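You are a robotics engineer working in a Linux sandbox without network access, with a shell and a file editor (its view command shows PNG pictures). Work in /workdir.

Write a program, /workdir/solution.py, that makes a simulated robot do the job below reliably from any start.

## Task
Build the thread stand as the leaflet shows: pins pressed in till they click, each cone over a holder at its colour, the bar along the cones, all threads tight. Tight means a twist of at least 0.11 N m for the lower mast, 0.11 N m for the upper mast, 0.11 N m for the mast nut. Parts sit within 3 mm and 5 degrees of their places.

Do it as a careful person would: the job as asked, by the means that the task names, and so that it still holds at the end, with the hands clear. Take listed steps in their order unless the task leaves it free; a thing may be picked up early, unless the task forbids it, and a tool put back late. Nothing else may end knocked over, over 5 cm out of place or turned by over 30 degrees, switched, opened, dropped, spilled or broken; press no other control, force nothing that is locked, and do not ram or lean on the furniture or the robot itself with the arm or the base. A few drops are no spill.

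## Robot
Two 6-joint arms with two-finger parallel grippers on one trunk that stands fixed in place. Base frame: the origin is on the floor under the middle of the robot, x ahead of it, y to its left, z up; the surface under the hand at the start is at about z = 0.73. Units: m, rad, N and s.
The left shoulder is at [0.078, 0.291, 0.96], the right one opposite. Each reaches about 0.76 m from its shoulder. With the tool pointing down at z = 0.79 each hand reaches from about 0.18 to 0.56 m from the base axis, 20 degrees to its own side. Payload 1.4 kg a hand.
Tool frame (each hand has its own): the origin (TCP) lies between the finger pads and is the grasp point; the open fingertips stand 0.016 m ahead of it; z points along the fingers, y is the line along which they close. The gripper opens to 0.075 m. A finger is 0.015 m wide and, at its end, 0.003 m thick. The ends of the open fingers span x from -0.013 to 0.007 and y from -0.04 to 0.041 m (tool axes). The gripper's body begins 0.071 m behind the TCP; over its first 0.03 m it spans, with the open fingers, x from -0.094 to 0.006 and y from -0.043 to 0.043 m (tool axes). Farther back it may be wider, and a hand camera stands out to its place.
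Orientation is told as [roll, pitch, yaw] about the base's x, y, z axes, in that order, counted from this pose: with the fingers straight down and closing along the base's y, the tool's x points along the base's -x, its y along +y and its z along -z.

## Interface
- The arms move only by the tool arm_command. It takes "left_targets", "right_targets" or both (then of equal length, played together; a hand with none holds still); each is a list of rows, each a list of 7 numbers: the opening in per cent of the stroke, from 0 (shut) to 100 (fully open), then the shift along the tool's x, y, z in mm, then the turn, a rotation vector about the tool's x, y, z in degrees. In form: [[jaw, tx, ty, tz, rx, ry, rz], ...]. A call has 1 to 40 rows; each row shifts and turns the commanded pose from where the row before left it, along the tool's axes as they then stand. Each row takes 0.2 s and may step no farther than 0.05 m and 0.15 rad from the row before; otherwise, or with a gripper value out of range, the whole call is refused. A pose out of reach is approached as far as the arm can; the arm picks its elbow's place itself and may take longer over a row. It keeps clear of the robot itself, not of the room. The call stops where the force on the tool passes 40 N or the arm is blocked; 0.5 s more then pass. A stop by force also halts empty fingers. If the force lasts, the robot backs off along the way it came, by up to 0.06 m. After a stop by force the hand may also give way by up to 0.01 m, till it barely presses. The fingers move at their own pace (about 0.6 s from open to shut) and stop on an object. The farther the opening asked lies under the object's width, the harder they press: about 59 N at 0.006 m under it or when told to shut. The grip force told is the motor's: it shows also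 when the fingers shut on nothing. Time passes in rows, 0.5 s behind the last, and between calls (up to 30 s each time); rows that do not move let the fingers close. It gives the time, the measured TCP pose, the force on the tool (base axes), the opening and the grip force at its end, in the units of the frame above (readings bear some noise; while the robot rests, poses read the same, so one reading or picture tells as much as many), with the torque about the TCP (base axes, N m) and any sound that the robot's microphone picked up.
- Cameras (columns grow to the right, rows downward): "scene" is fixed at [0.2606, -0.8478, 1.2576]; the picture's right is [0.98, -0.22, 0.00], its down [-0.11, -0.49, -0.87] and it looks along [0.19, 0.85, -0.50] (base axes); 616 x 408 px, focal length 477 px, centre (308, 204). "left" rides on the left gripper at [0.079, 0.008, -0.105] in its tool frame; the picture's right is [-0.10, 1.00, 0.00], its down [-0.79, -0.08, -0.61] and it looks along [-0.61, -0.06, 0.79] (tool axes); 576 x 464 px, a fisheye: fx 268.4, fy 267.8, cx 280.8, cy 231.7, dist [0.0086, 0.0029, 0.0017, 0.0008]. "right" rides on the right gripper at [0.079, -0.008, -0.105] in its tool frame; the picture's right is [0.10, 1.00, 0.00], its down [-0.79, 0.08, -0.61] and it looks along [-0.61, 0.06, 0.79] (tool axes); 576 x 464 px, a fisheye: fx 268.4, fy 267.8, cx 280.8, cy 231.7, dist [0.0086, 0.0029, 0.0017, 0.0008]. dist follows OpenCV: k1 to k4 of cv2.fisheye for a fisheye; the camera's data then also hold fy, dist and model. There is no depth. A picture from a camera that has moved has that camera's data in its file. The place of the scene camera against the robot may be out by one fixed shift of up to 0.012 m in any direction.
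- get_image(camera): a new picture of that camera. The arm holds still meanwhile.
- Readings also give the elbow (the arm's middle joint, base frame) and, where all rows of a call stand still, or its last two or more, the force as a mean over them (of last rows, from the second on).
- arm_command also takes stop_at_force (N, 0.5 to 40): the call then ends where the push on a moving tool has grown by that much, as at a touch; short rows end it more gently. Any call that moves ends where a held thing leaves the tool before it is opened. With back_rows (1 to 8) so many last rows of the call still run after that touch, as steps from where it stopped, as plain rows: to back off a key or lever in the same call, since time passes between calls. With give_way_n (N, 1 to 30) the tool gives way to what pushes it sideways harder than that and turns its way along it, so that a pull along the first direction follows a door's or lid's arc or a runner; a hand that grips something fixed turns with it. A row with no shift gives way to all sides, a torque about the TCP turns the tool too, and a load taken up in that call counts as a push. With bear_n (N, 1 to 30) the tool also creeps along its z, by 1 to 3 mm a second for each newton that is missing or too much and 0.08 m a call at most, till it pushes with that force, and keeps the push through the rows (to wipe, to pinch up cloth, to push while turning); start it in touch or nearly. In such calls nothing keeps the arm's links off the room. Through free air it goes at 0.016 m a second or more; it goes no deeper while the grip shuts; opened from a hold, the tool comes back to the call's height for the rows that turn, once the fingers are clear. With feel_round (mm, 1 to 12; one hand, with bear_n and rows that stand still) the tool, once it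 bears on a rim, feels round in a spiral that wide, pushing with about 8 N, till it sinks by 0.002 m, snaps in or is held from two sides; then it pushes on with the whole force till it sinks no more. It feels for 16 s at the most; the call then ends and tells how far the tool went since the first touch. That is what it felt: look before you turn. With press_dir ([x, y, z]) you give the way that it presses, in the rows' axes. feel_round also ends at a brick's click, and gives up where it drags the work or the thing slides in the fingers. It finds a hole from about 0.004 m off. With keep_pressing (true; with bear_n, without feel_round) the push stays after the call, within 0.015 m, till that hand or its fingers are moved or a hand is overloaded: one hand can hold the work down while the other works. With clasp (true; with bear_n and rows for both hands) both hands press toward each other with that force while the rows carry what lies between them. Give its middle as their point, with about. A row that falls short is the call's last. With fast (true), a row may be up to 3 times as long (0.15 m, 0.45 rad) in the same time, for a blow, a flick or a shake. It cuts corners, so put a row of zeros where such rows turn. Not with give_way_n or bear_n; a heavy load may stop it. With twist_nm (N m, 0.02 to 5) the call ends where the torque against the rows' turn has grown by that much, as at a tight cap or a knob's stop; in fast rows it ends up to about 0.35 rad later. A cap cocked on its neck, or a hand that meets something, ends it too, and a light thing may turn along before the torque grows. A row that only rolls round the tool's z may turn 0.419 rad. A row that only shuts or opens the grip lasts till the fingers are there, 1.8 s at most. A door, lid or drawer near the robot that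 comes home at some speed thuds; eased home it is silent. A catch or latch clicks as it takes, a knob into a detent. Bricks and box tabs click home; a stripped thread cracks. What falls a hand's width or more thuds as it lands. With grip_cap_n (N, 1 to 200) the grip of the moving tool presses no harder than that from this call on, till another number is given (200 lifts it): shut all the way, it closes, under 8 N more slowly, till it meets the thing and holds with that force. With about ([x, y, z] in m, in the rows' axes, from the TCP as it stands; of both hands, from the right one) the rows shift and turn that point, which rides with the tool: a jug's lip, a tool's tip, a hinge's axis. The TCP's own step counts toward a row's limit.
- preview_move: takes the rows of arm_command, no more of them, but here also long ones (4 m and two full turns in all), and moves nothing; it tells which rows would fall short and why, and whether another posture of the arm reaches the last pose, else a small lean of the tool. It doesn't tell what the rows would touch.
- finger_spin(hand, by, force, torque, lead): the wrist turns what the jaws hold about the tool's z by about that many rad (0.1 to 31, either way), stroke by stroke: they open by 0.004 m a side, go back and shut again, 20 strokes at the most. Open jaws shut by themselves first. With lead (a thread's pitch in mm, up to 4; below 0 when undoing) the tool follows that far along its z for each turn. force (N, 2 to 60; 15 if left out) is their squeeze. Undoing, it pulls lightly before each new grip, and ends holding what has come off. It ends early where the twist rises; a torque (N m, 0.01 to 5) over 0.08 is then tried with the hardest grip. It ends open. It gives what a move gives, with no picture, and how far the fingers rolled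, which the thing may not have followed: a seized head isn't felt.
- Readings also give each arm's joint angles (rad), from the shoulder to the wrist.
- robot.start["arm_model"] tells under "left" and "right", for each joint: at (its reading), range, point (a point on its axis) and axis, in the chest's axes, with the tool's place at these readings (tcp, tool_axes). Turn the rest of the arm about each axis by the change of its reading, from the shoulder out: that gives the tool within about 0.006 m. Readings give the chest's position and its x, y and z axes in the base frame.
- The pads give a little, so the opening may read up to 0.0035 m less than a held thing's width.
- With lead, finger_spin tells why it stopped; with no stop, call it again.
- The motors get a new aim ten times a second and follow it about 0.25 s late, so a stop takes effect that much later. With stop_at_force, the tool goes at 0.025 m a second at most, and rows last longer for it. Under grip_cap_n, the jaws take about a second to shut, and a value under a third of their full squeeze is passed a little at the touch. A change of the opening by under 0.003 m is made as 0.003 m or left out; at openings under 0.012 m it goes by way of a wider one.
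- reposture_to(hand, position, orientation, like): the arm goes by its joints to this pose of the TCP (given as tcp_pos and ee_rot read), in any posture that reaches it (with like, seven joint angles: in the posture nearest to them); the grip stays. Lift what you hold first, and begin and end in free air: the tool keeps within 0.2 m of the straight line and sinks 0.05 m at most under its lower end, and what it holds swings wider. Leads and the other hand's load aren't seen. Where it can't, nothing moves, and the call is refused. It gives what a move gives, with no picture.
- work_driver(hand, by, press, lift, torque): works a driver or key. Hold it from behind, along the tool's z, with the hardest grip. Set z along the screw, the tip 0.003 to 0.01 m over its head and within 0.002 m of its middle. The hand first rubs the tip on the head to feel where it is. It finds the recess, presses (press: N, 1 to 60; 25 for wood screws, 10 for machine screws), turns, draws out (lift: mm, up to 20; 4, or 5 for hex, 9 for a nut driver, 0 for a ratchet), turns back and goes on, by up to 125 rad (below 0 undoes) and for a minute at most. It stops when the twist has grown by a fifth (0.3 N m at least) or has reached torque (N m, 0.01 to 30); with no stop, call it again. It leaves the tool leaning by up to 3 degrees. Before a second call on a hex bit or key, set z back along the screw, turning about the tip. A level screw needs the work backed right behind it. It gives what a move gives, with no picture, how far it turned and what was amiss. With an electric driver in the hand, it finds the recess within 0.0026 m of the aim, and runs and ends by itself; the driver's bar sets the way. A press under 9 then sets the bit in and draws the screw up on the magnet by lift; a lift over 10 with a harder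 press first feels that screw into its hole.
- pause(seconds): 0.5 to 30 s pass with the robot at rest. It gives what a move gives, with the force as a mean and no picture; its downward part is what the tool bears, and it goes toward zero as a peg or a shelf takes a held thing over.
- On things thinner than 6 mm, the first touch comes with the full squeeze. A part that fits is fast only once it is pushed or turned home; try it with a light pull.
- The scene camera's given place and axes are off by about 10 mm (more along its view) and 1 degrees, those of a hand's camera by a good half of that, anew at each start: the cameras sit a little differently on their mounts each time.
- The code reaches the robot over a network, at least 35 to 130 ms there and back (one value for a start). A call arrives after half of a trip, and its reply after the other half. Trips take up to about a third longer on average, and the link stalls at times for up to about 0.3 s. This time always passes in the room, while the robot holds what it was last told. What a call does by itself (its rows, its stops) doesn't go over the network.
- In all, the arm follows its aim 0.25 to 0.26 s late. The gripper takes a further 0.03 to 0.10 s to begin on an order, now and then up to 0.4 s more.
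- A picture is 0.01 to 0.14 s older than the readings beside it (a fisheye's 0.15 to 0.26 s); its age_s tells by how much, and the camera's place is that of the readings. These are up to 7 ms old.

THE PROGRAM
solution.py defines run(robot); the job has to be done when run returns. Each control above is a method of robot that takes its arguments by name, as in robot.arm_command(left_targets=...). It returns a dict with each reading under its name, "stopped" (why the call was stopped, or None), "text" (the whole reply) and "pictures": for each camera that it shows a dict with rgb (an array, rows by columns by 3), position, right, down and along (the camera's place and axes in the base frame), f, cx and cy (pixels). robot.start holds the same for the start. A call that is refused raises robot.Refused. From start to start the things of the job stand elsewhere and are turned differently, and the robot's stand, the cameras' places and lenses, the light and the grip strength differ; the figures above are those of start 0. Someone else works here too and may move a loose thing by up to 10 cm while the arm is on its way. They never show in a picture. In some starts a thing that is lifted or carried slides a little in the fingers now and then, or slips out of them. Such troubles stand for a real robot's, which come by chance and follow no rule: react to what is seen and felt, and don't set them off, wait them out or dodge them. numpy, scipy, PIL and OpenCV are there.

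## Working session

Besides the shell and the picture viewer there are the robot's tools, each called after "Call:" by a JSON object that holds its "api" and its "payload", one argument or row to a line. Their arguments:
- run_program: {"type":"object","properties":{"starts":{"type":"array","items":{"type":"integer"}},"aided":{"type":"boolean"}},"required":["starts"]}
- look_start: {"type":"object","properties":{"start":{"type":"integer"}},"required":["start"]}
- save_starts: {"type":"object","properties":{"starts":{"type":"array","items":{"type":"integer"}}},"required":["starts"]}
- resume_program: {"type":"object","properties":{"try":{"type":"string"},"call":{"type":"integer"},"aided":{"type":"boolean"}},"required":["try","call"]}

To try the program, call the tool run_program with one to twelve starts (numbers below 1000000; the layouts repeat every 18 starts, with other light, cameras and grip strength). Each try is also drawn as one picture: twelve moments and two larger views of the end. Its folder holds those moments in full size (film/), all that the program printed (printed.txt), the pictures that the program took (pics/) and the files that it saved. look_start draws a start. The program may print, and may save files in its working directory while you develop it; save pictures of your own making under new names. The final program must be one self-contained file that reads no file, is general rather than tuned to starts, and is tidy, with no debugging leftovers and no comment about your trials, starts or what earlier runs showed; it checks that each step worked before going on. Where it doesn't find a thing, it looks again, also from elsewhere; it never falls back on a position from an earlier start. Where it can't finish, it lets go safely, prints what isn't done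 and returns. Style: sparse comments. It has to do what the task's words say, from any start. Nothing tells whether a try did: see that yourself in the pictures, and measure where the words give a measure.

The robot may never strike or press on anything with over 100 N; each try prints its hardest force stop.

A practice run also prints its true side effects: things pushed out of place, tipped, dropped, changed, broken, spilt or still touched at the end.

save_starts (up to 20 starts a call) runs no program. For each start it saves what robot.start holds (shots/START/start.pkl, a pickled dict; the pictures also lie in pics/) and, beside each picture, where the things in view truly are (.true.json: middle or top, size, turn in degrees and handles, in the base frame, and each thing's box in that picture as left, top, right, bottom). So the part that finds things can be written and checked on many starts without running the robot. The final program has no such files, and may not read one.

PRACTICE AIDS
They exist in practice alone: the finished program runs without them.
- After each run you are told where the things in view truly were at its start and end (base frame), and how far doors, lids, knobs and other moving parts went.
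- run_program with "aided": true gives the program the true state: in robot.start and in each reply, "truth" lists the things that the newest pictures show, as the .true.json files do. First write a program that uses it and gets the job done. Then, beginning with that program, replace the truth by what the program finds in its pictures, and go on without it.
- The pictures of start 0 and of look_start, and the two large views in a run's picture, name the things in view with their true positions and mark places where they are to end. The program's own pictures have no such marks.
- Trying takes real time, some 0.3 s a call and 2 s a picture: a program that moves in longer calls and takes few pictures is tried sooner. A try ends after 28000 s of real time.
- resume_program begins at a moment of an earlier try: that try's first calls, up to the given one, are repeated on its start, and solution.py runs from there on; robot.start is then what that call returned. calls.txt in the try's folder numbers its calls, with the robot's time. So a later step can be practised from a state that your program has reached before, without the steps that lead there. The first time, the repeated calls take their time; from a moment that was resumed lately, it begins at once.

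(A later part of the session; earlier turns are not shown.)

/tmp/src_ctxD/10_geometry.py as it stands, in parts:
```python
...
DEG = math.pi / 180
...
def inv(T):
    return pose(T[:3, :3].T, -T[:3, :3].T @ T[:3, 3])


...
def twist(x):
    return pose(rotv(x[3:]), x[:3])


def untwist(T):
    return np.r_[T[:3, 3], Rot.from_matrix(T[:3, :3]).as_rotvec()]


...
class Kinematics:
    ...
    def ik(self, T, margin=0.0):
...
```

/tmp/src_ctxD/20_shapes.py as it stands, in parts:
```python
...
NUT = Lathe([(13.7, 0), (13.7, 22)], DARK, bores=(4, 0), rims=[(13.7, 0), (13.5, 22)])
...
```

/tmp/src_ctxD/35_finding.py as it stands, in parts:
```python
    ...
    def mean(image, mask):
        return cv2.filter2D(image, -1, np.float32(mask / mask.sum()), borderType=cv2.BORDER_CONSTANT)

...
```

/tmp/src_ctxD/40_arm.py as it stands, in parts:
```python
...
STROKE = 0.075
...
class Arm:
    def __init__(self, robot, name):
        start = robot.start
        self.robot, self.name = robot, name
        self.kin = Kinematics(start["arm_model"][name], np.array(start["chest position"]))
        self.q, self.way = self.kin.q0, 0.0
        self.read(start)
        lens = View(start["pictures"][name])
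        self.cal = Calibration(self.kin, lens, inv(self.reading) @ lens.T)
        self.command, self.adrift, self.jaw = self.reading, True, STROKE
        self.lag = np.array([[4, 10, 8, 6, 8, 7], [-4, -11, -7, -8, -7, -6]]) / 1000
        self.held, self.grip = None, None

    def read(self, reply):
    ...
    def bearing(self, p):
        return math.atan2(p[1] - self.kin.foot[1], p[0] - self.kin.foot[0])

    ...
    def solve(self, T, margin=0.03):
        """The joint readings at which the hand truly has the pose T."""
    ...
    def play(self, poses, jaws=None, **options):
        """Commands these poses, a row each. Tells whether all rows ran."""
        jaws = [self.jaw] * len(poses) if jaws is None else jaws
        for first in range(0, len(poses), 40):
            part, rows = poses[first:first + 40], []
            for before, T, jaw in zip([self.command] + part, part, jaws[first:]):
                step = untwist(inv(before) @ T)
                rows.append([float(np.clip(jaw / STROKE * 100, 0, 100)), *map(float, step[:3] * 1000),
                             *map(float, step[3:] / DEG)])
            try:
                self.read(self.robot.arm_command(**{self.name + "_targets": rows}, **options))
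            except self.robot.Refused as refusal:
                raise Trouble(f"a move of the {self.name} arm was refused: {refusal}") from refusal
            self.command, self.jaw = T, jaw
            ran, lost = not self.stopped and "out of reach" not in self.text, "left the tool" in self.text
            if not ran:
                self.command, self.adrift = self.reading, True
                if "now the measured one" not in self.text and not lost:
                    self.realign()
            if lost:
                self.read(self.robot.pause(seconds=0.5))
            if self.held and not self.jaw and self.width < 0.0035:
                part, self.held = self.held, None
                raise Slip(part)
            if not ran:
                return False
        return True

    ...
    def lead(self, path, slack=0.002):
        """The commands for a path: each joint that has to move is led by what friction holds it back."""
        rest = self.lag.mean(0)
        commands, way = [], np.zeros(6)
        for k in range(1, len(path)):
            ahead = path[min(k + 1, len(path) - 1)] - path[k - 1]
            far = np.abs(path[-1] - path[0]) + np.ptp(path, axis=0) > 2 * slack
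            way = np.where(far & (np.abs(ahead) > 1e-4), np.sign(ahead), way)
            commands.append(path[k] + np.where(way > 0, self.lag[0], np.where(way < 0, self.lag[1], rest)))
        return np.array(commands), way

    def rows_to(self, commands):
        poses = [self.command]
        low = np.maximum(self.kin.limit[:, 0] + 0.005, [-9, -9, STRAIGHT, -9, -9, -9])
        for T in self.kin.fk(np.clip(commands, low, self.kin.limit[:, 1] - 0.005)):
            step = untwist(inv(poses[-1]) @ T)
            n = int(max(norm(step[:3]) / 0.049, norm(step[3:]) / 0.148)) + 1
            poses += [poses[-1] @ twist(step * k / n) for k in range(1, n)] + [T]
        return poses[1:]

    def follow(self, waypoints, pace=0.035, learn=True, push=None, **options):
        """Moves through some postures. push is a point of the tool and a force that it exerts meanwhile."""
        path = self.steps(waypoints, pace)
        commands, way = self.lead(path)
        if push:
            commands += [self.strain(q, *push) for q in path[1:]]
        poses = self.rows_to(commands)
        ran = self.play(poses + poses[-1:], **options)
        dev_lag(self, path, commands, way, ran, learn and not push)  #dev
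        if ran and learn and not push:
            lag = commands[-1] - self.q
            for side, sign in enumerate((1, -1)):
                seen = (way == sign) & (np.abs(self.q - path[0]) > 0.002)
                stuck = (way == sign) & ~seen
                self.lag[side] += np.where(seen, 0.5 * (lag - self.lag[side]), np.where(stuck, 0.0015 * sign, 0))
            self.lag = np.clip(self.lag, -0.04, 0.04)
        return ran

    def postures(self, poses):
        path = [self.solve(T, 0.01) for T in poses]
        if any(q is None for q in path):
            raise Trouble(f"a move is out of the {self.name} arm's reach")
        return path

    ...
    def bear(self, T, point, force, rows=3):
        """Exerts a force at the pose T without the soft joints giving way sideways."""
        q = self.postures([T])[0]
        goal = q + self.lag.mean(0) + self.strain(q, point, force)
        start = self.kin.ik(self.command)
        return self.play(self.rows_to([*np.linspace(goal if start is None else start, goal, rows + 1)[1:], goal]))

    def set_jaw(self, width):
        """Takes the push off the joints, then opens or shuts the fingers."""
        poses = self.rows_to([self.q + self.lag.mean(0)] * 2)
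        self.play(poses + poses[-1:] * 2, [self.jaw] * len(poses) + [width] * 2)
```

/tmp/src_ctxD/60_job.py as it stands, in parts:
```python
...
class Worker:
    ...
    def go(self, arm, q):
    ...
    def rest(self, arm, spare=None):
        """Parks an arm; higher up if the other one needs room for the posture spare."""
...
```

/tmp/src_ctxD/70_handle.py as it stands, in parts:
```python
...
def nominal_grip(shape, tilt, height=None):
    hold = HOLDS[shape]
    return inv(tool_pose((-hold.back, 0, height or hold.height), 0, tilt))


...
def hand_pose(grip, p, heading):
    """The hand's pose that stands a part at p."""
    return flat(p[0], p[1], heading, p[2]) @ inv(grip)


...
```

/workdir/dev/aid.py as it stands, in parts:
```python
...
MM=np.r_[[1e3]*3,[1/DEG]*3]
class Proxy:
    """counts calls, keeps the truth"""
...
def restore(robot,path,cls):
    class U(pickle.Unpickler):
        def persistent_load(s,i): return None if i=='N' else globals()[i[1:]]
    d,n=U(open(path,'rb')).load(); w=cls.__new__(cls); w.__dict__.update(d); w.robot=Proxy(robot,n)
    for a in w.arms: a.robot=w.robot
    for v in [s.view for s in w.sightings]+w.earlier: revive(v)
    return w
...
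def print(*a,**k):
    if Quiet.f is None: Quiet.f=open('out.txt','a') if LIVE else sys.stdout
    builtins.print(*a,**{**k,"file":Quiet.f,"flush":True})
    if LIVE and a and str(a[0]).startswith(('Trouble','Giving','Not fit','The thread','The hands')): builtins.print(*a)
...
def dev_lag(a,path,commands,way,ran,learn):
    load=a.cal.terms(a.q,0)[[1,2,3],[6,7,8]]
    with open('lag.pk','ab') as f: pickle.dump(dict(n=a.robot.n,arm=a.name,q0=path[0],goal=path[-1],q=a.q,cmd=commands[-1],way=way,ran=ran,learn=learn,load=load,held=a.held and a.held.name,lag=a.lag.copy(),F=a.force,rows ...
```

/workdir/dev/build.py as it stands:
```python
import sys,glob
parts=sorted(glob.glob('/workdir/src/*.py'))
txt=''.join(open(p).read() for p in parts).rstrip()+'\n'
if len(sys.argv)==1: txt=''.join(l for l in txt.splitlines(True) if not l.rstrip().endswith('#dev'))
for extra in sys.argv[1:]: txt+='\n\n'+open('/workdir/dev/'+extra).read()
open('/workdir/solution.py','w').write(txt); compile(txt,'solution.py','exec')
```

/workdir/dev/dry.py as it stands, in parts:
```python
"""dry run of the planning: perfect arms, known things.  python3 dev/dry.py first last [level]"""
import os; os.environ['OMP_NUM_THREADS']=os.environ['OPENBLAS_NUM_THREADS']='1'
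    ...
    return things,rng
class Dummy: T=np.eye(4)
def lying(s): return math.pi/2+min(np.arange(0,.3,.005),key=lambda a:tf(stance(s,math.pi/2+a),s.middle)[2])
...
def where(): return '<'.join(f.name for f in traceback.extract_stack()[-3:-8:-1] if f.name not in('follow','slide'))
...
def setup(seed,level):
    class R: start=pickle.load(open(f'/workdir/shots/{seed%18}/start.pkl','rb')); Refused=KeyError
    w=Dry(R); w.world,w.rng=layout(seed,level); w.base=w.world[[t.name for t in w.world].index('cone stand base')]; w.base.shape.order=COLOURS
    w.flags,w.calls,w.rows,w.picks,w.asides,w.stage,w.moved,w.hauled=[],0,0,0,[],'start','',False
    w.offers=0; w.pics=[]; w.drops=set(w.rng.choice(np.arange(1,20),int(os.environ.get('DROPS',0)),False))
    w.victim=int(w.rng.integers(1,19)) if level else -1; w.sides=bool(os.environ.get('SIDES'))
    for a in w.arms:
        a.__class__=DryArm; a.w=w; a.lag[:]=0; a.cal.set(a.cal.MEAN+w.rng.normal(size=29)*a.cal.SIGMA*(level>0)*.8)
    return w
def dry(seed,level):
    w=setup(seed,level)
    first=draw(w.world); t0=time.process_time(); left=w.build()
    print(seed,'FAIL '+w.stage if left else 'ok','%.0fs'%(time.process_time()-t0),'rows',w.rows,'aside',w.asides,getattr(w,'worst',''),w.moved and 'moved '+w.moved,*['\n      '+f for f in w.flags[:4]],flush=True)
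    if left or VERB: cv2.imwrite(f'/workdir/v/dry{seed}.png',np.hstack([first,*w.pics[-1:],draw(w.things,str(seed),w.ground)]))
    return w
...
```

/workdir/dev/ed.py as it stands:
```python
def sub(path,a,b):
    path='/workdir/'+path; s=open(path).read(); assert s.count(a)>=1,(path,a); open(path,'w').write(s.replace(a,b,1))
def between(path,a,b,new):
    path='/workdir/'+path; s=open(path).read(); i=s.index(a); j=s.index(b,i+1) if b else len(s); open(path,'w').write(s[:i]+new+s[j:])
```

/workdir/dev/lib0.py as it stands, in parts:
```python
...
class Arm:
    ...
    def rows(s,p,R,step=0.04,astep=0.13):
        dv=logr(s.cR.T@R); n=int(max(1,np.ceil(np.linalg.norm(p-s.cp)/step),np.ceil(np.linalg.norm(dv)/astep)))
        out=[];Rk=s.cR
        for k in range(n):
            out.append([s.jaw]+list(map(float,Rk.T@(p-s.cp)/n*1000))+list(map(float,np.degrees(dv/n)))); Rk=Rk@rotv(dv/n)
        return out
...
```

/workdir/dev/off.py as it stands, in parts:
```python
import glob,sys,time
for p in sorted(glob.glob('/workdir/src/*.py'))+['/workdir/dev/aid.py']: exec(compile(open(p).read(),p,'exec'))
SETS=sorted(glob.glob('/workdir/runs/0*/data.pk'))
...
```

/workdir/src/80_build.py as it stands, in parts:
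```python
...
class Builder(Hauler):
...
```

```bash
cd /workdir && cat runs/045_start152/out.txt | cut -c1-200; sed -n 20,22p runs/045_start152/calls.txt | cut -c1-300; ls runs/045_start152
```

```text
plain
[ 2.62 -1.6   1.89 -0.73  0.19  0.31] [  6.12  17.76 -19.68  16.71  11.33   6.37]
[ 1.97 -0.72  1.92 -0.62 -0.05 -0.19] [ 3.99  9.11 -4.95  4.59 11.3  10.54]
[ 2.69 -0.72  1.8  -0.52 -0.05  0.1 ] [ 4.82  6.14  1.57  0.27 10.29  5.65]
[ 1.62 -0.53  1.83 -0.24 -0.11 -0.02] [ 2.14  2.56  5.87 -6.14  5.56  3.08]
[ 2.68 -0.23  1.8  -0.51 -0.17 -0.19] [ 4.2   1.02 10.95 -6.32 11.06  9.15]
[ 3.32  0.39  2.42 -0.52  0.18  0.1 ] [ 2.26  4.38  6.33 -0.31  6.44  5.05]
[ 3.66  0.19  2.65 -0.41  0.18  0.1 ] [ 2.22  2.64 11.02 -4.69  4.84  4.32]
twist
[ 2.18 -0.91  2.14 -0.52  0.07 -0.02] [ 3.55 10.44 -6.62  5.38  8.44  7.55]
[ 1.98 -1.23  1.64 -0.43  0.06 -0.11] [ 3.82  9.65 -7.15  5.66  7.31  8.69]
[ 2.97 -1.12  1.83 -0.36 -0.22  0.27] [ 5.94  2.25 10.31 -8.64 10.57  1.52]
[ 2.61 -0.23  2.   -0.39 -0.11 -0.06] [ 3.28  1.   11.2  -7.5   8.3   5.83]
[ 3.45 -0.31  2.59 -0.54  0.12  0.02] [ 3.52  6.28  4.4  -0.36  8.05  7.37]
[ 2.46 -0.12  2.28 -0.7  -0.11 -0.4 ] [ 3.64  5.48  3.7  -0.56 12.88 13.86]
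[ 3.37  0.59  2.37 -0.46 -0.22  0.11] [  3.56  -4.17  23.57 -15.43  10.67   2.73]
jaws
[ 2.52 -1.3   2.1  -0.5   0.24  0.12] [  3.88  13.81 -12.69  10.73   6.45   6.61]
[ 1.45 -1.57  1.6  -0.58 -0.05 -0.03] [  5.01  13.5  -14.46   9.77  11.31   8.46]
[ 3.05 -0.07  2.82 -0.41  0.18 -0.09] [ 1.54  5.29  5.58 -2.18  4.6   7.  ]
[ 3.09 -0.48  2.51 -0.56  0.3   0.18] [ 2.96 11.5  -6.7   8.22  6.08  5.45]
[ 2.5  -0.33  1.14 -0.26 -0.16 -0.04] [  3.9   -2.78  15.24 -10.     7.42   4.82]
[ 2.56  0.05  1.77 -0.35 -0.16 -0.02] [  3.16  -1.87  15.63 -10.52   8.27   4.23]
[ 3.45 -0.02  2.03 -0.5   0.07 -0.  ] [ 3.75  2.5   9.47 -2.94  8.25  7.22]
clock: 182.7
left_tcp_pos: [0.4542, -0.0481, 1.0041]
left_ee_rot: [-0.021, -0.756, -0.01]
left_contact_force: [-2.3, 3.5, -2.0]
left_mean force: [-2.23, 3.0, -1.74]
left_moment: [-0.05, 0.0, -0.04]
left_grip_width: 0.0
left_grip_force: 42.3
left_joint angles: [0.834, 0.628, 0.0, 1.009, 0.92, 2.082, 0.658]
left_elbow: [0.1779, 0.1698, 1.174]
right_tcp_pos: [0.3292, -0.3507, 1.0336]
right_ee_rot: [0.002, -0.419, -0.15]
right_contact_force: [1.1, 1.0, 0.3]
right_mean force: [0.68, 0.09, 0.11]
right_moment: [-0.04, 0.01, -0.03]
right_grip_width: 0.0751
right_grip_force: 0.1
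right_joint angles: [-0.192, -0.192, 0.0, 1.796, 1.121, 1.552, -0.038]
right_elbow: [0.03, -0.294, 1.2191]
left joints allow a turn about the tool's z of: [2.793, -1.396]
chest position: [-0.0001, -0.0002, 0.9599]
chest axes: [[1.0, 0.0, 0.0], [0.0, 1.0, 0.0], [0.0, 0.0, 1.0]]
20 58.5 s reposture_to
21 62.1 s arm_command
22 65.7 s arm_command
calls.txt
film
film.png
lag.pk
log.txt
out.txt
pics
printed.txt
solution.py
```

```bash
cd /workdir && cat > dev/e24.py <<'EOF'
def run(robot):
    w=Builder(Proxy(robot)); a=w.left; w.unsure=False; w.rest(w.right); w.rest(a)
    def raw(rows): a.read(w.robot.arm_command(left_targets=rows))
    def test(name,rows,n):
        def mark():
            raw([[100,0,0,-20,0,0,0],[100,10,10,0,3,3,6]]); raw([[100,0,0,0,-3,-3,-6],[100,-10,-10,0,0,0,0],[100,0,0,20,0,0,0]]); return a.reading
        T0=mark(); E=np.eye(4)
        for k in range(n):
            raw(rows)
            for r in rows: E=E@twist(np.r_[np.array(r[1:4])/1000,np.array(r[4:])*DEG])
        print(name,'expected',untwist(E)*MM,'got',untwist(inv(T0)@mark())*MM)
    test('none',[[100,0,0,0,0,0,0]],1)
    test('tiny shift',[[100,.04,0,0,0,0,0]]*40,4)
    test('tiny rot',[[100,0,0,0,0,0,.04]]*40,2)
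    test('shift .04 zigzag',[[100,3.04,0,0,0,0,0],[100,-2.96,0,0,0,0,0]]*20,4)
    test('rot .04 zigzag',[[100,0,0,0,0,0,1.04],[100,0,0,0,0,0,-.96]]*20,2)
    s=np.array([.004,.003,.002,.03,.04,.1]); b=untwist(inv(twist(s)))
    test('both',[[100,*map(float,s*MM)],[100,*map(float,b*MM)]]*20,2)
    test('both, 5 each',([[100,*map(float,s*MM)]]*5+[[100,*map(float,b*MM)]]*5)*4,2)
    test('both, calls',([[100,*map(float,s*MM)]]*2+[[100,*map(float,b*MM)]]*2),20)
EOF
python3 dev/build.py aid.py e24.py
```

```text
(no output)
```

Call:
{"api": "run_program", "payload": {
  "starts": [152],
  "aided": true
}}

```text
start 152: the program ran to its end; ended at 205 s after 73 calls; force stops 0; side effects: none; picture: runs/046_start152/film.png
truly, at the start (base frame, m): cone stand base middle [0.575, -0.048, 0.749], turned -68.0 degrees; cone holder middle [0.317, 0.346, 0.748], turned 26.0 degrees; brown thread cone middle [0.454, -0.452, 0.785], turned 118.0 degrees; cone holder middle [0.332, 0.274, 0.748], turned -77.0 degrees; blue thread cone middle [0.336, -0.221, 0.785], turned -3.0 degrees; cone holder middle [0.337, 0.162, 0.748], turned 8.0 degrees; black thread cone middle [0.516, -0.315, 0.785], turned 175.0 degrees; cone holder middle [0.327, 0.039, 0.748], turned 86.0 degrees; red thread cone middle [0.336, -0.467, 0.785], turned -17.0 degrees; thread guide bar middle [0.418, -0.126, 0.736], turned -92.0 degrees; spool pin middle [0.415, 0.33, 0.776], turned 10.0 degrees; spool pin middle [0.423, 0.286, 0.776], turned 10.0 degrees; spool pin middle [0.43, 0.243, 0.776], turned 10.0 degrees; spool pin middle [0.438, 0.199, 0.776], turned 10.0 degrees; lower mast middle [0.628, 0.285, 0.807], turned -31.0 degrees; upper mast middle [0.597,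 0.233, 0.804], turned -31.0 degrees
truly, at the end (base frame, m): cone stand base middle [0.575, -0.048, 0.749], turned -68.0 degrees; cone holder middle [0.317, 0.346, 0.748], turned 26.0 degrees; brown thread cone middle [0.454, -0.452, 0.785], turned 118.0 degrees; cone holder middle [0.332, 0.274, 0.748], turned -77.0 degrees; blue thread cone middle [0.336, -0.221, 0.785], turned -3.0 degrees; cone holder middle [0.337, 0.162, 0.748], turned 8.0 degrees; black thread cone middle [0.516, -0.315, 0.785], turned 175.0 degrees; cone holder middle [0.327, 0.039, 0.748], turned 86.0 degrees; red thread cone middle [0.336, -0.467, 0.785], turned -17.0 degrees; thread guide bar middle [0.418, -0.126, 0.736], turned -92.0 degrees; spool pin middle [0.415, 0.33, 0.776], turned 10.0 degrees; spool pin middle [0.423, 0.286, 0.776], turned 10.0 degrees; spool pin middle [0.43, 0.243, 0.776], turned 10.0 degrees; spool pin middle [0.438, 0.199, 0.776], turned 10.0 degrees; lower mast middle [0.628, 0.285, 0.807], turned -31.0 degrees; upper mast middle [0.597, 0.233, 0.804], turned -31.0 degrees
```

```bash
cd /workdir && cat runs/046_start152/out.txt | cut -c1-200; sed -n 75,80p src/10_geometry.py
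```

```text
none expected [0. 0. 0. 0. 0. 0.] got [-0.28 -0.37  0.46  0.04  0.12  0.21]
tiny shift expected [6.4 0.  0.  0.  0.  0. ] got [ 0.19  0.04 -0.31 -0.1   0.12  0.16]
tiny rot expected [0.  0.  0.  0.  0.  3.2] got [-0.36 -0.6   0.94  0.09 -0.25  3.17]
shift .04 zigzag expected [6.4 0.  0.  0.  0.  0. ] got [ 0.11 -0.19 -0.05 -0.09 -0.12  0.31]
rot .04 zigzag expected [0.  0.  0.  0.  0.  3.2] got [ 0.32  0.3   0.52  0.15 -0.1   3.33]
both expected [ 0. -0. -0.  0.  0.  0.] got [-0.03 -1.76 -0.73 -0.11  0.11  0.01]
both, 5 each expected [ 0. -0. -0.  0.  0.  0.] got [ 0.16 -2.23 -1.28 -0.11  0.06 -0.1 ]
both, calls expected [ 0. -0. -0.  0.  0.  0.] got [ 0.15 -2.16 -0.83  0.17  0.13 -0.26]
def untwist(T):
    return np.r_[T[:3, 3], Rot.from_matrix(T[:3, :3]).as_rotvec()]


def skew(p):
    return np.array([[0, -p[2], p[1]], [p[2], 0, -p[0]], [-p[1], p[0], 0]])
```

```bash
cd /workdir && cat > /tmp/e.py <<'EOF'
exec(open('/workdir/dev/ed.py').read())
between('src/40_arm.py','''            part, rows = poses[first:first + 40], []''','''            try:''','''            aim, rows = self.command, []
            for T, jaw in zip(poses[first:first + 40], jaws[first:]):
                step = np.round(untwist(inv(aim) @ T) / GRAIN) * GRAIN
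                aim = aim @ twist(step)
                rows.append([float(np.clip(jaw / STROKE * 100, 0, 100)), *map(float, step[:3] * 1000),
                             *map(float, step[3:] / DEG)])
''')
sub('src/40_arm.py','''            self.command, self.jaw = T, jaw''','''            self.command, self.jaw = aim, jaw''')
sub('src/40_arm.py','''APEX = ''','''# The robot rounds the steps of a row; given in these units, they add up to a known aim.
GRAIN = np.repeat([0.0001, 0.01 * DEG], 3)
FRICTION = np.array([4, 10.5, 7.5, 7, 7.5, 6.5]) / 1000
APEX = ''')
sub('src/40_arm.py','''        self.lag = np.array([[4, 10, 8, 6, 8, 7], [-4, -11, -7, -8, -7, -6]]) / 1000
''','''        self.bias, self.friction = np.zeros(6), FRICTION
''')
between('src/40_arm.py','''        rest = self.lag.mean(0)''','''    def rows_to''','''        commands, way = [], np.zeros(6)
        far = np.abs(path[-1] - path[0]) + np.ptp(path, axis=0) > 2 * slack
        for k in range(1, len(path)):
            ahead = path[min(k + 1, len(path) - 1)] - path[k - 1]
            way = np.where(far & (np.abs(ahead) > 1e-4), np.sign(ahead), way)
            commands.append(path[k] + self.bias + way * self.friction)
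        return np.array(commands), way

    def learn(self, command, way, moved):
        """Notes how far the joints have stayed behind their commands."""
        way = np.where((way == 0) & (np.abs(moved) > 0.003), np.sign(moved), way)
        lag = command - self.q - self.bias
        news = np.where(way == 0, (lag - np.clip(lag, -self.friction, self.friction)) / 2,
                        np.where(np.abs(moved) > 0.002, lag - way * self.friction, 0.003 * way))
        self.bias = np.clip(self.bias + 0.45 * news, -0.04, 0.04)
        self.friction = np.clip(self.friction + 0.15 * news * way, 0.3 * FRICTION, 2 * FRICTION)

''')
between('src/40_arm.py','''            lag = commands[-1] - self.q''','''        return ran''','''            self.learn(commands[-1], way, self.q - path[0])
''')
sub('src/40_arm.py','''q + self.lag.mean(0) + self.strain''','''q + self.bias + self.strain''')
sub('src/40_arm.py','''[self.q + self.lag.mean(0)]''','''[self.q + self.bias]''')
sub('dev/aid.py','lag=a.lag.copy()','lag=np.array([a.bias+a.friction,a.bias-a.friction])')
sub('dev/aid.py','''    for a in w.arms: a.robot=w.robot
''','''    for a in w.arms:
        a.robot=w.robot
        if not hasattr(a,'bias'): a.bias,a.friction,a.adrift=np.zeros(6),FRICTION,True
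''')
sub('dev/dry.py','a.lag[:]=0;','a.friction=np.zeros(6); a.learn=no_learn;')
sub('dev/dry.py','class Dummy:','def no_learn(*a): pass\nclass Dummy:')
EOF
python3 /tmp/e.py; grep -n "lag" src/*.py | grep -v dev_lag
cat > dev/e24.py <<'EOF'
def run(robot):
    w=Builder(Proxy(robot)); a=w.left; w.unsure=False; w.rest(w.right)
    grip=nominal_grip(NUT,.74); p=np.array([.452,-.046,.975]); mid=a.bearing(p)
    def arc(h0,h1): return a.postures([hand_pose(grip,p,h) for h in np.linspace(h0,h1,13)[1:]])
    w.go(a,a.solve(hand_pose(grip,p,mid+.7)))
    for k in range(24):
        a.follow(arc(mid+.7,mid-.7),.03,learn=False)
        a.follow(arc(mid-.7,mid+.7),.04,learn=False)
        if k%2: print(untwist(inv(a.reading)@a.command)*MM,(a.kin.ik(a.command)-a.q)*1e3)
EOF
python3 dev/build.py aid.py e24.py
```

```text
src/40_arm.py:228:        lag = command - self.q - self.bias
src/40_arm.py:229:        news = np.where(way == 0, (lag - np.clip(lag, -self.friction, self.friction)) / 2,
src/40_arm.py:230:                        np.where(np.abs(moved) > 0.002, lag - way * self.friction, 0.003 * way))
```

Call:
{"api": "run_program", "payload": {
  "starts": [152],
  "aided": true
}}

```text
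start 152: the program ran to its end; ended at 178 s after 52 calls; force stops 0; side effects: none; picture: runs/047_start152/film.png
truly, at the start (base frame, m): cone stand base middle [0.575, -0.048, 0.749], turned -68.0 degrees; cone holder middle [0.317, 0.346, 0.748], turned 26.0 degrees; brown thread cone middle [0.454, -0.452, 0.785], turned 118.0 degrees; cone holder middle [0.332, 0.274, 0.748], turned -77.0 degrees; blue thread cone middle [0.336, -0.221, 0.785], turned -3.0 degrees; cone holder middle [0.337, 0.162, 0.748], turned 8.0 degrees; black thread cone middle [0.516, -0.315, 0.785], turned 175.0 degrees; cone holder middle [0.327, 0.039, 0.748], turned 86.0 degrees; red thread cone middle [0.336, -0.467, 0.785], turned -17.0 degrees; thread guide bar middle [0.418, -0.126, 0.736], turned -92.0 degrees; spool pin middle [0.415, 0.33, 0.776], turned 10.0 degrees; spool pin middle [0.423, 0.286, 0.776], turned 10.0 degrees; spool pin middle [0.43, 0.243, 0.776], turned 10.0 degrees; spool pin middle [0.438, 0.199, 0.776], turned 10.0 degrees; lower mast middle [0.628, 0.285, 0.807], turned -31.0 degrees; upper mast middle [0.597, 0.233, 0.804], turned -31.0 degrees
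truly, at the end (base frame, m): cone stand base middle [0.575, -0.048, 0.749], turned -68.0 degrees; cone holder middle [0.317, 0.346, 0.748], turned 26.0 degrees; brown thread cone middle [0.454, -0.452, 0.785], turned 118.0 degrees; cone holder middle [0.332, 0.274, 0.748], turned -77.0 degrees; blue thread cone middle [0.336, -0.221, 0.785], turned -3.0 degrees; cone holder middle [0.337, 0.162, 0.748], turned 8.0 degrees; black thread cone middle [0.516, -0.315, 0.785], turned 175.0 degrees; cone holder middle [0.327, 0.039, 0.748], turned 86.0 degrees; red thread cone middle [0.336, -0.467, 0.785], turned -17.0 degrees; thread guide bar middle [0.418, -0.126, 0.736], turned -92.0 degrees; spool pin middle [0.415, 0.33, 0.776], turned 10.0 degrees; spool pin middle [0.423, 0.286, 0.776], turned 10.0 degrees; spool pin middle [0.43, 0.243, 0.776], turned 10.0 degrees; spool pin middle [0.438, 0.199, 0.776], turned 10.0 degrees; lower mast middle [0.628, 0.285, 0.807], turned -31.0 degrees; upper mast middle [0.597, 0.233, 0.804], turned -31.0 degrees
```

```bash
cd /workdir && cat runs/047_start152/out.txt | cut -c1-200; awk '/MARK s1 /,/MARK s2 /' runs/044_start152/out.txt | cut -c1-200 | grep -v "guess\|base found" | head -70
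```

```text
[ 2.11 -0.88  1.59 -0.61  0.13 -0.02] [  4.15  11.87 -11.46  11.02   9.32   8.91]
[ 1.92 -1.    2.1  -0.67  0.01  0.11] [  4.45  13.35 -12.08   9.19  11.46   6.45]
[ 1.83 -0.86  2.56 -0.55  0.13 -0.01] [  2.5   13.52 -11.87   8.46   7.58   6.95]
[ 1.99 -1.25  2.1  -0.75 -0.1  -0.09] [  5.49  13.02 -10.67   7.84  14.33  10.61]
[ 2.24 -1.45  1.97 -0.45  0.41  0.15] [  3.03  16.95 -20.15  16.78   3.47   6.32]
[ 2.29 -1.71  2.55 -0.55  0.3  -0.02] [  3.58  18.26 -19.82  14.89   6.34   9.51]
[ 2.48 -0.98  2.18 -0.53  0.42  0.2 ] [  2.74  16.3  -18.06  16.29   4.3    5.75]
[ 2.23 -0.95  1.92 -0.57  0.13  0.28] [  4.2   12.76 -11.54   9.82   8.73   3.58]
[ 1.8  -1.2   1.89 -0.61  0.01 -0.01] [  4.42  12.82 -12.05   8.98  10.65   8.17]
[ 2.56 -1.18  1.13 -0.53  0.01  0.07] [ 5.83  8.13 -4.53  5.86 10.36  7.63]
[ 2.05 -1.37  2.23 -0.63  0.3  -0.1 ] [  3.4   17.82 -20.73  16.94   7.39  11.13]
[ 2.02 -0.96  1.67 -0.45  0.13  0.28] [ 3.7  11.   -9.71  8.03  6.81  2.49]
MARK s1 spool pin t=0 checkpoint s1 call 187 real 206 cpu 44
  #187 plan 1.69 ('left', 'spool pin', 0.62, 0.09187870095994541)
  #190 sight spool pin [-2.68  2.13 -0.3   0.04  0.02 -0.03] score 0.62 n 60 share 0.86 ([0.415, 0.326], 0.736, 9.0, 0)
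  #193 gripped 6.50 55.10 [ 0.14 -0.45 -0.52 -0.19 -0.05 -0.06]
# 195 heard: thud
DROP spool pin row 8 of 30 hand [0.54 0.23 0.94]
Trouble: the spool pin slipped out of the fingers.
   at offer:2803 < bring:2402 < mount:2483 < persist:2592 # 197
   truth [('spool pin', [0.479, 0.31, 0.734], 90)]
checkpoint t198 call 198 real 214 cpu 44
    brown thr 0.83 [ 448. -452.  730.] 6;    blue thre 0.85 [ 331. -223.  730.] 5;    black thr 0.83 [ 515. -314.  730.] 1;    red threa 0.84 [ 331. -468.  730.] 5;    thread gu 0.91 [321. -43. 730.] 
  #215 slot lower mast ('peg board', 0.03) False 0.80
    lower mas 0.80 [616. 287. 746.] 11;  #215 slot upper mast ('peg board', -0.03) False 0.73
    upper mas 0.73 [590. 235. 746.] 7;  #215 slot spool pin ('pin block', -0.066) True 0.25
  #215 slot spool pin ('pin block', -0.022) False 0.72
    spool pin 0.72 [418. 240. 736.] 9;  #215 slot spool pin ('pin block', 0.022) False 0.70
    spool pin 0.70 [411. 284. 736.] 8;  #215 slot spool pin ('pin block', 0.066) True 0.30
    cone hold 0.75 [329. 162. 730.] 8;    cone hold 0.71 [500. 224. 730.] 8;    cone hold 0.78 [324. 275. 730.] 8;    cone hold 0.73 [308. 347. 730.] 8;    mast nut 0.72 [603. 148. 730.] 9999;  #215 m
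    brown thr 0.86 [ 449. -453.  730.] 4;    blue thre 0.89 [ 330. -222.  730.] 5;    black thr 0.83 [ 511. -315.  730.] 4;    red threa 0.88 [ 331. -469.  730.] 5;    thread gu 0.89 [322. -43. 730.] 
  #233 slot lower mast ('peg board', 0.03) False 0.79
    lower mas 0.79 [616. 287. 746.] 11;  #233 slot upper mast ('peg board', -0.03) False 0.70
    upper mas 0.70 [590. 236. 746.] 7;  #233 slot spool pin ('pin block', -0.066) True 0.26
  #233 slot spool pin ('pin block', -0.022) False 0.68
    spool pin 0.68 [418. 240. 736.] 9;  #233 slot spool pin ('pin block', 0.022) False 0.65
    spool pin 0.65 [408. 283. 736.] 10;  #233 slot spool pin ('pin block', 0.066) True 0.32
    cone hold 0.79 [329. 162. 730.] 8;    cone hold 0.81 [324. 275. 730.] 7;    cone hold 0.72 [500. 225. 730.] 8;    cone hold 0.71 [309. 347. 730.] 8;    mast nut 0.75 [604. 149. 730.] 9999;  #233 m
  #238 close spool pin 0.49 7.58 [468.68 310.76 734.75] [-0.98  0.22 -0.01]
  #238 close spool pin 0.45 5.99 [470.35 310.36 734.47] [ 0.95 -0.3   0.01]
  #238 close spool pin 0.30 -0.20 [462.66 312.76 749.61] [-0.91  0.02  0.4 ]
  #238 close spool pin 0.30 -0.06 [468.32 309.52 750.96] [ 0.9  -0.17 -0.4 ]
  #238 close spool pin [-0.09 -1.65  3.59 -4.07  0.17 -0.  ] score 0.48 n 42 share 0.60 ([0.479, 0.31], 0.728, 73.0, 90)
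  #238 close spool pin [-0.75 -2.14  3.33 -4.09  0.19 -0.02] score 0.53 n 39 share 0.56 ([0.479, 0.31], 0.728, 73.0, 90)
  #238 rescue spool pin 1.48 ('left', -1.3362947563494754, array([14.93, -0.  , 11.92]), np.float64(0.0278), array([-0.,  1., -0.]))
  #240 sight spool pin [ 0.18 -3.31  0.7   4.28 -0.01 -0.06] score 0.83 n 61 share 0.92 ([0.479, 0.31], 0.728, 73.0, 90)
  #245 gripped 5.90 54.80 [-0.57  0.74 -0.12  0.03 -0.24 -0.35]
  #246 passes 0.59 [(0.35, array([0.45, 0.07, 0.88]))]
  #249 passed spool pin [-0.99  3.35 -1.05  0.11 -0.94 -0.12] score 0.85 n 65 share 0.93 ([0.432, 0.052], 0.862, 105.0, 72)
  #252 gripped 6.50 55.10 [-0.33  0.28 -0.66  0.58 -0.77 -0.19]
  #257 held -6.4 -13.5 spool pin [ 0.15  0.12 -0.04  0.02 -0.1  -0.  ] score 0.86 n 31 share 0.44 ([0.485, -0.11], 0.777, 30.0, 1)
  #260 side spool pin [-1.   -0.67  0.41 -0.04 -2.44 -0.18] score 0.90 n 30 share 0.43 ([0.485, -0.11], 0.777, 30.0, 1)
  #260 again spool pin [ 1.36  0.19 -1.17  0.04 -2.48  0.  ] score 0.82 n 32 share 0.46 ([0.485, -0.11], 0.777, 30.0, 1)
  #260 sight cone stand base [-1.65 -0.94 -0.   -0.09  0.13  0.08] score 0.84 n 328 share 0.89 ([0.454, -0.05], 0.73, -65.0, 0)
  #268 peck 0 [0. 0.] [-0.44 -0.24] -4.01 3.60
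  #269 press 9 [-0.97 -1.12 13.83] [ 1.5 -0.5  9.8]
  #270 press 12 [-1.2  -1.44 13.25] [-1.6  0.  12.5]
  #271 press 14 [-1.49 -1.53 12.76] [-1.3  0.5 14.7]
  #272 press 16 [-1.57 -1.56 12.16] [ 2.5  1.3 17.3]
  #273 press 18 [-1.69 -2.11 11.68] [ 0.1  0.8 17.8]
  #274 press 21 [-2.35 -2.9  10.92] [ 0.2  0.  21.8]
  #275 press 24 [-4.76 -3.81  9.2 ] [-0.8 -0.4 22.5]
Trouble: a pin doesn't click in.
   at press_in:2415 < mount:2492 < persist:2592 # 275
   truth [('spool pin', [0.487, -0.108, 0.789], 3)]
checkpoint t276 call 276 real 335 cpu 89
    brown thr 0.83 [ 448. -452.  730.] 5;    blue thre 0.85 [ 330. -222.  730.] 5;    black thr 0.82 [ 512. -315.  730.] 4;    red threa 0.85 [ 331. -469.  730.] 4;    thread gu 0.91 [321. -43. 730.] 
  #296 slot lower mast ('peg board', 0.03) False 0.85
    lower mas 0.85 [618. 287. 746.] 10;  #296 slot upper mast ('peg board', -0.03) False 0.71
    upper mas 0.71 [590. 236. 746.] 7;  #296 slot spool pin ('pin block', -0.066) True 0.27
  #296 slot spool pin ('pin block', -0.022) False 0.72
    spool pin 0.72 [419. 240. 736.] 8;  #296 slot spool pin ('pin block', 0.022) False 0.68
    spool pin 0.68 [411. 284. 736.] 8;  #296 slot spool pin ('pin block', 0.066) True 0.22
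    cone hold 0.76 [328. 162. 730.] 8;    cone hold 0.69 [500. 224. 730.] 8;    cone hold 0.77 [308. 347. 730.] 8;    cone hold 0.80 [324. 275. 730.] 8;    mast nut 0.74 [604. 149. 730.] 9999;  #296 m
    brown thr 0.86 [ 449. -452.  730.] 4;    blue thre 0.89 [ 330. -222.  730.] 5;    black thr 0.84 [ 512. -315.  730.] 4;    red threa 0.87 [ 332. -469.  730.] 4;    thread gu 0.89 [322. -43. 730.] 
  #314 slot lower mast ('peg board', 0.03) False 0.84
    lower mas 0.84 [618. 287. 746.] 10;  #314 slot upper mast ('peg board', -0.03) False 0.73
    upper mas 0.73 [589. 236. 746.] 8;  #314 slot spool pin ('pin block', -0.066) True 0.22
  #314 slot spool pin ('pin block', -0.022) False 0.64
    spool pin 0.64 [418. 240. 736.] 9;  #314 slot spool pin ('pin block', 0.022) False 0.69
    spool pin 0.69 [411. 284. 736.] 8;  #314 slot spool pin ('pin block', 0.066) True 0.28
    cone hold 0.79 [328. 161. 730.] 9;    cone hold 0.72 [500. 225. 730.] 8;    cone hold 0.81 [324. 274. 730.] 8;    cone hold 0.78 [308. 347. 730.] 8;    mast nut 0.75 [604. 149. 730.] 9999;  #314 m
```

```bash
cd /workdir && cat > dev/lg.sh <<'EOF'
#!/bin/bash
# lg.sh run first last : the log between two call numbers, without the stock-taking
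awk -v a=$2 -v b=$3 '{ if (match($0,/#[ ]?[0-9]+/)) { n=substr($0,RSTART,RLENGTH); gsub(/[# ]/,"",n); n=n+0 } if (n>=a && n<=b) print }' /workdir/runs/$1/out.txt | grep -v "slot \|base found\|^checkpoint\|^$" | sed -E 's/^    [a-z].*(#[0-9]+ missing)/  \1/; s/np.float64//g; s/array//g; s/  +/ /g; s/thread //' | grep -v "^ [a-z]* [a-z]* 0\.[0-9]* \[" | cut -c1-${W:-170}
EOF
chmod +x dev/lg.sh; dev/lg.sh 044_start152 160 186 | grep "press\|peck"; dev/lg.sh 044_start152 314 480 | grep -v guess | head -70
```

```text
 #180 peck 0 [0. 0.] [-1.12 -0.54] -5.54 4.80
 #181 press 9 [-2.5 -2.25 8.95] [1.3 1.1 7.4]
 #182 press 12 [-3.54 -2.53 6.79] [ 0.4 0.3 13.5]
 #183 press 14 [-4.97 -2.79 5.14] [-2.4 0.5 14.6]
 #184 press 16 [-5.3 -3.02 1. ] [ 0. 0.1 16.2]
 #314 missing ['spool pin']
 #318 close spool pin 0.74 30.59 [516.3 -88.68 751.94] [-0.91 -0.41 -0.01]
 #318 close spool pin 0.74 30.63 [516.31 -88.67 751.94] [0.91 0.41 0.01]
 #318 close spool pin 0.74 30.51 [516.3 -88.67 751.95] [-0.91 -0.41 -0.01]
 #318 close spool pin 0.74 30.61 [516.28 -88.68 751.95] [0.91 0.41 0.01]
 #318 close spool pin [ 0.92 -4.47 -0.78 -4.37 -0.37 0. ] score 0.82 n 70 share 1.00 ([0.523, -0.09], 0.748, 114.0, 90)
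 #318 close spool pin [ 0.79 -4.42 -0.73 -4.38 -0.39 0. ] score 0.65 n 70 share 1.00 ([0.523, -0.09], 0.748, 114.0, 90)
 #318 rescue spool pin 1.40 ('right', -1.2182637319408394, ([14.79, 0. , 11.89]), (0.0278), ([ 0., 1., -0.]))
 #320 sight spool pin [ 0.07 -0.21 -1.44 -0.78 0.01 0.01] score 0.64 n 70 share 1.00 ([0.523, -0.09], 0.748, 114.0, 90)
 #323 gripped 6.20 55.40 [ 0.02 -0.31 -0.92 0.33 -0.06 0.03]
 #324 passes 0.51 [(0.62, ([ 0.39, -0.04, 1.01]))]
 #327 passed spool pin [-0.73 -0.71 -1.23 0.14 -0.2 -0.15] score 0.76 n 65 share 0.93 ([0.37, -0.032], 0.986, 90.0, 92)
 #332 gripped 6.70 54.80 [-0.17 -0.41 0.54 0.06 1.12 -0.01]
 #337 held -0.3 -7.0 spool pin [ 0.05 0.05 0. -0.01 0. -0. ] score 0.36 n 33 share 0.50 ([0.49, -0.108], 0.784, -146.0, 180)
 #340 side spool pin [-0.6 -0.27 4.32 -0.04 0.15 0.02] score 0.98 n 27 share 0.39 ([0.491, -0.108], 0.784, -146.0, 180)
 #340 again spool pin [-0.3 0.01 4.7 -0.01 0.16 -0. ] score 0.57 n 29 share 0.44 ([0.491, -0.108], 0.784, -146.0, 180)
 #340 sight cone stand base [-0.73 -0.13 -0.81 0.08 0.06 -0.08] score 0.78 n 188 share 0.63 ([0.454, -0.05], 0.73, -65.0, 0)
 #348 peck 0 [0. 0.] [-1.76 0.7 ] -6.59 2.90
 #349 press 9 [-1.62 2.2 4.29] [ 4.9 -5.7 9.2]
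 #350 press 12 [-3. 3.33 -1.12] [ 0.8 -1.1 11.4]
 #353 left [-0.48 0.31 -0.07 0. 0. 0. ] spool pin [-0.97 0.25 0.35 0.02 -0.01 -0.15] score 0.59 n 58 share 0.83 ([0.488, -0.106], 0.737, -145.0, 180)
MARK s2 spool pin t=0 checkpoint s2 call 353 real 455 cpu 138
 #353 plan 1.82 ('left', 'spool pin', 0.35, -0.04319099756932554)
 #355 sight spool pin [ 0.68 0.75 -0.07 0.02 0.01 0. ] score 0.74 n 58 share 0.84 ([0.419, 0.282], 0.736, 10.0, 0)
 #359 gripped 6.70 55.20 [-1.08 -0.39 -0.19 0.15 -0.22 0.15]
 #362 held -6.4 -1.8 spool pin [ 0.29 -0.04 0.46 0.01 -0.07 0. ] score 0.72 n 33 share 0.47 ([0.433, 0.014], 0.775, -25.0, 0)
 #362 sight cone stand base [-0.79 -0.23 -0.34 -0.04 0.04 -0.08] score 0.80 n 259 share 0.75 ([0.454, -0.05], 0.73, -65.0, 0)
 #371 peck 0 [0. 0.] [-0.29 -0.07] -5.79 4.70
 #372 press 9 [-0.71 0.48 9.34] [-2.7 1.8 6.3]
 #373 press 12 [-0.8 0.64 7.44] [ 2.1 -0.9 12. ]
 #374 press 14 [-1.26 0.99 3.28] [ 1.8 -1.6 13.2]
 #377 left [-1.11 0.07 -0.08 0.02 -0. 0.01] spool pin [-1.49 0.14 0.48 -0.05 -0.09 -0.16] score 0.64 n 64 share 0.91 ([0.432, 0.011], 0.737, -25.0, 0)
MARK s3 spool pin t=0 checkpoint s3 call 377 real 473 cpu 139
 #377 plan 1.82 ('left', 'spool pin', 0.35, -0.16376778653351973)
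 #379 sight spool pin [ 0.86 1.29 -0.2 0.01 -0.04 0. ] score 0.62 n 59 share 0.84 ([0.424, 0.239], 0.736, 12.0, 0)
 #383 gripped 6.50 54.90 [-0.79 0.42 -0.3 0.07 -0.06 0.36]
 #386 held -4.7 -3.5 spool pin [-0.46 0.04 -0.76 0. 0.11 -0. ] score 0.77 n 33 share 0.47 ([0.395, 0.087], 0.775, -11.0, 3)
 #386 sight cone stand base [-0.5 -0.38 -0.04 -0.02 -0.02 -0.17] score 0.79 n 368 share 0.84 ([0.454, -0.05], 0.73, -65.0, 0)
 #395 peck 0 [0. 0.] [0.11 0.7 ] -3.43 5.60
 #396 press 9 [ 0.47 0.57 15.07] [-1.1 -1.2 7.9]
 #397 press 12 [-0.02 0.27 14.17] [ 1.6 -2.6 13.1]
 #398 press 14 [-0.18 0.21 13.66] [ 1.5 -0.5 14.6]
 #399 press 16 [-0.48 0.41 13.06] [ 2.1 -1.6 15.5]
 #400 press 18 [-0.86 0.99 12.58] [ 1.2 -1.9 18.2]
 #401 press 21 [-2.38 1.37 11.55] [-0.4 1.4 19.6]
 #402 press 24 [-4.57 2.8 9.46] [ 0. -1.6 22.2]
Trouble: a pin doesn't click in.
 at press_in:2415 < mount:2492 < persist:2592 # 402
 truth [('spool pin', [0.487, -0.106, 0.777], 180), ('spool pin', [0.398, 0.084, 0.789], 5)]
 #422 missing ['spool pin']
 #440 missing ['spool pin']
 #445 close spool pin 0.60 20.99 [420.18 60.19 750.9 ] [ 0.68 -0.73 0.01]
 #445 close spool pin 0.56 18.41 [421.66 58.47 750.83] [-0.68 0.73 -0.01]
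 #445 close spool pin 0.51 14.38 [421.09 59.07 751.91] [-0.68 0.74 0.01]
 #445 close spool pin 0.60 20.92 [420.29 60.11 750.84] [ 0.68 -0.74 0.01]
 #445 close spool pin 0.56 18.06 [421.72 58.43 750.82] [-0.68 0.74 -0.01]
 #445 close spool pin [ 1.56 -0.41 -1.04 0.42 -0.94 0. ] score 0.61 n 70 share 1.00 ([0.428, 0.059], 0.747, -137.0, 90)
 #445 close spool pin [ 1.88 -0.28 -1.17 0.4 -0.94 0. ] score 0.58 n 70 share 1.00 ([0.428, 0.059], 0.747, -137.0, 90)
 #445 rescue spool pin 1.35 ('left', 1.8000438644156669, ([-14.93, -0. , 12.16]), (0.0278), ([0., 1., 0.]))
 #447 sight spool pin [-0.05 -0.38 1.13 -0.3 0.05 0. ] score 0.46 n 70 share 1.00 ([0.428, 0.059], 0.747, -137.0, 90)
 #450 gripped 6.20 55.10 [ 0.55 0.59 -0.86 0.18 0.32 -0.17]
 #451 passes 0.59 [(0.35, ([ 0.45, -0.09, 0.88]))]
 #454 passed spool pin [ 0.22 -1.03 -0.02 -0.02 0.18 -0.2 ] score 0.59 n 55 share 0.79 ([0.462, -0.125], 0.857, -135.0, 54)
 #457 gripped 6.50 54.90 [-0.61 0.3 0.04 -0.04 -0.17 -0.03]
 #462 held -4.7 -7.0 spool pin [ 0.22 0.13 0.23 0.02 -0.06 -0. ] score 0.79 n 31 share 0.44 ([0.4, 0.084], 0.78, 5.0, 1)
 #465 side spool pin [ 0.1 -0.33 1.67 -0.05 0.24 0.02] score 0.50 n 27 share 0.39 ([0.4, 0.084], 0.779, 5.0, 1)
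 #465 again spool pin [-0.2 0.12 1.34 0.02 0.26 -0. ] score 0.83 n 29 share 0.41 ([0.4, 0.084], 0.779, 5.0, 1)
 #465 sight cone stand base [-1.41 -1.26 -0.71 -0.09 0.09 0.03] score 0.83 n 185 share 0.87 ([0.454, -0.05], 0.73, -65.0, 0)
 #473 peck 0 [0. 0.] [ 0.46 -0.27] -5.08 2.10
 #474 press 9 [ 0.11 -0.67 8.39] [-1.2 -1.9 9.5]
```

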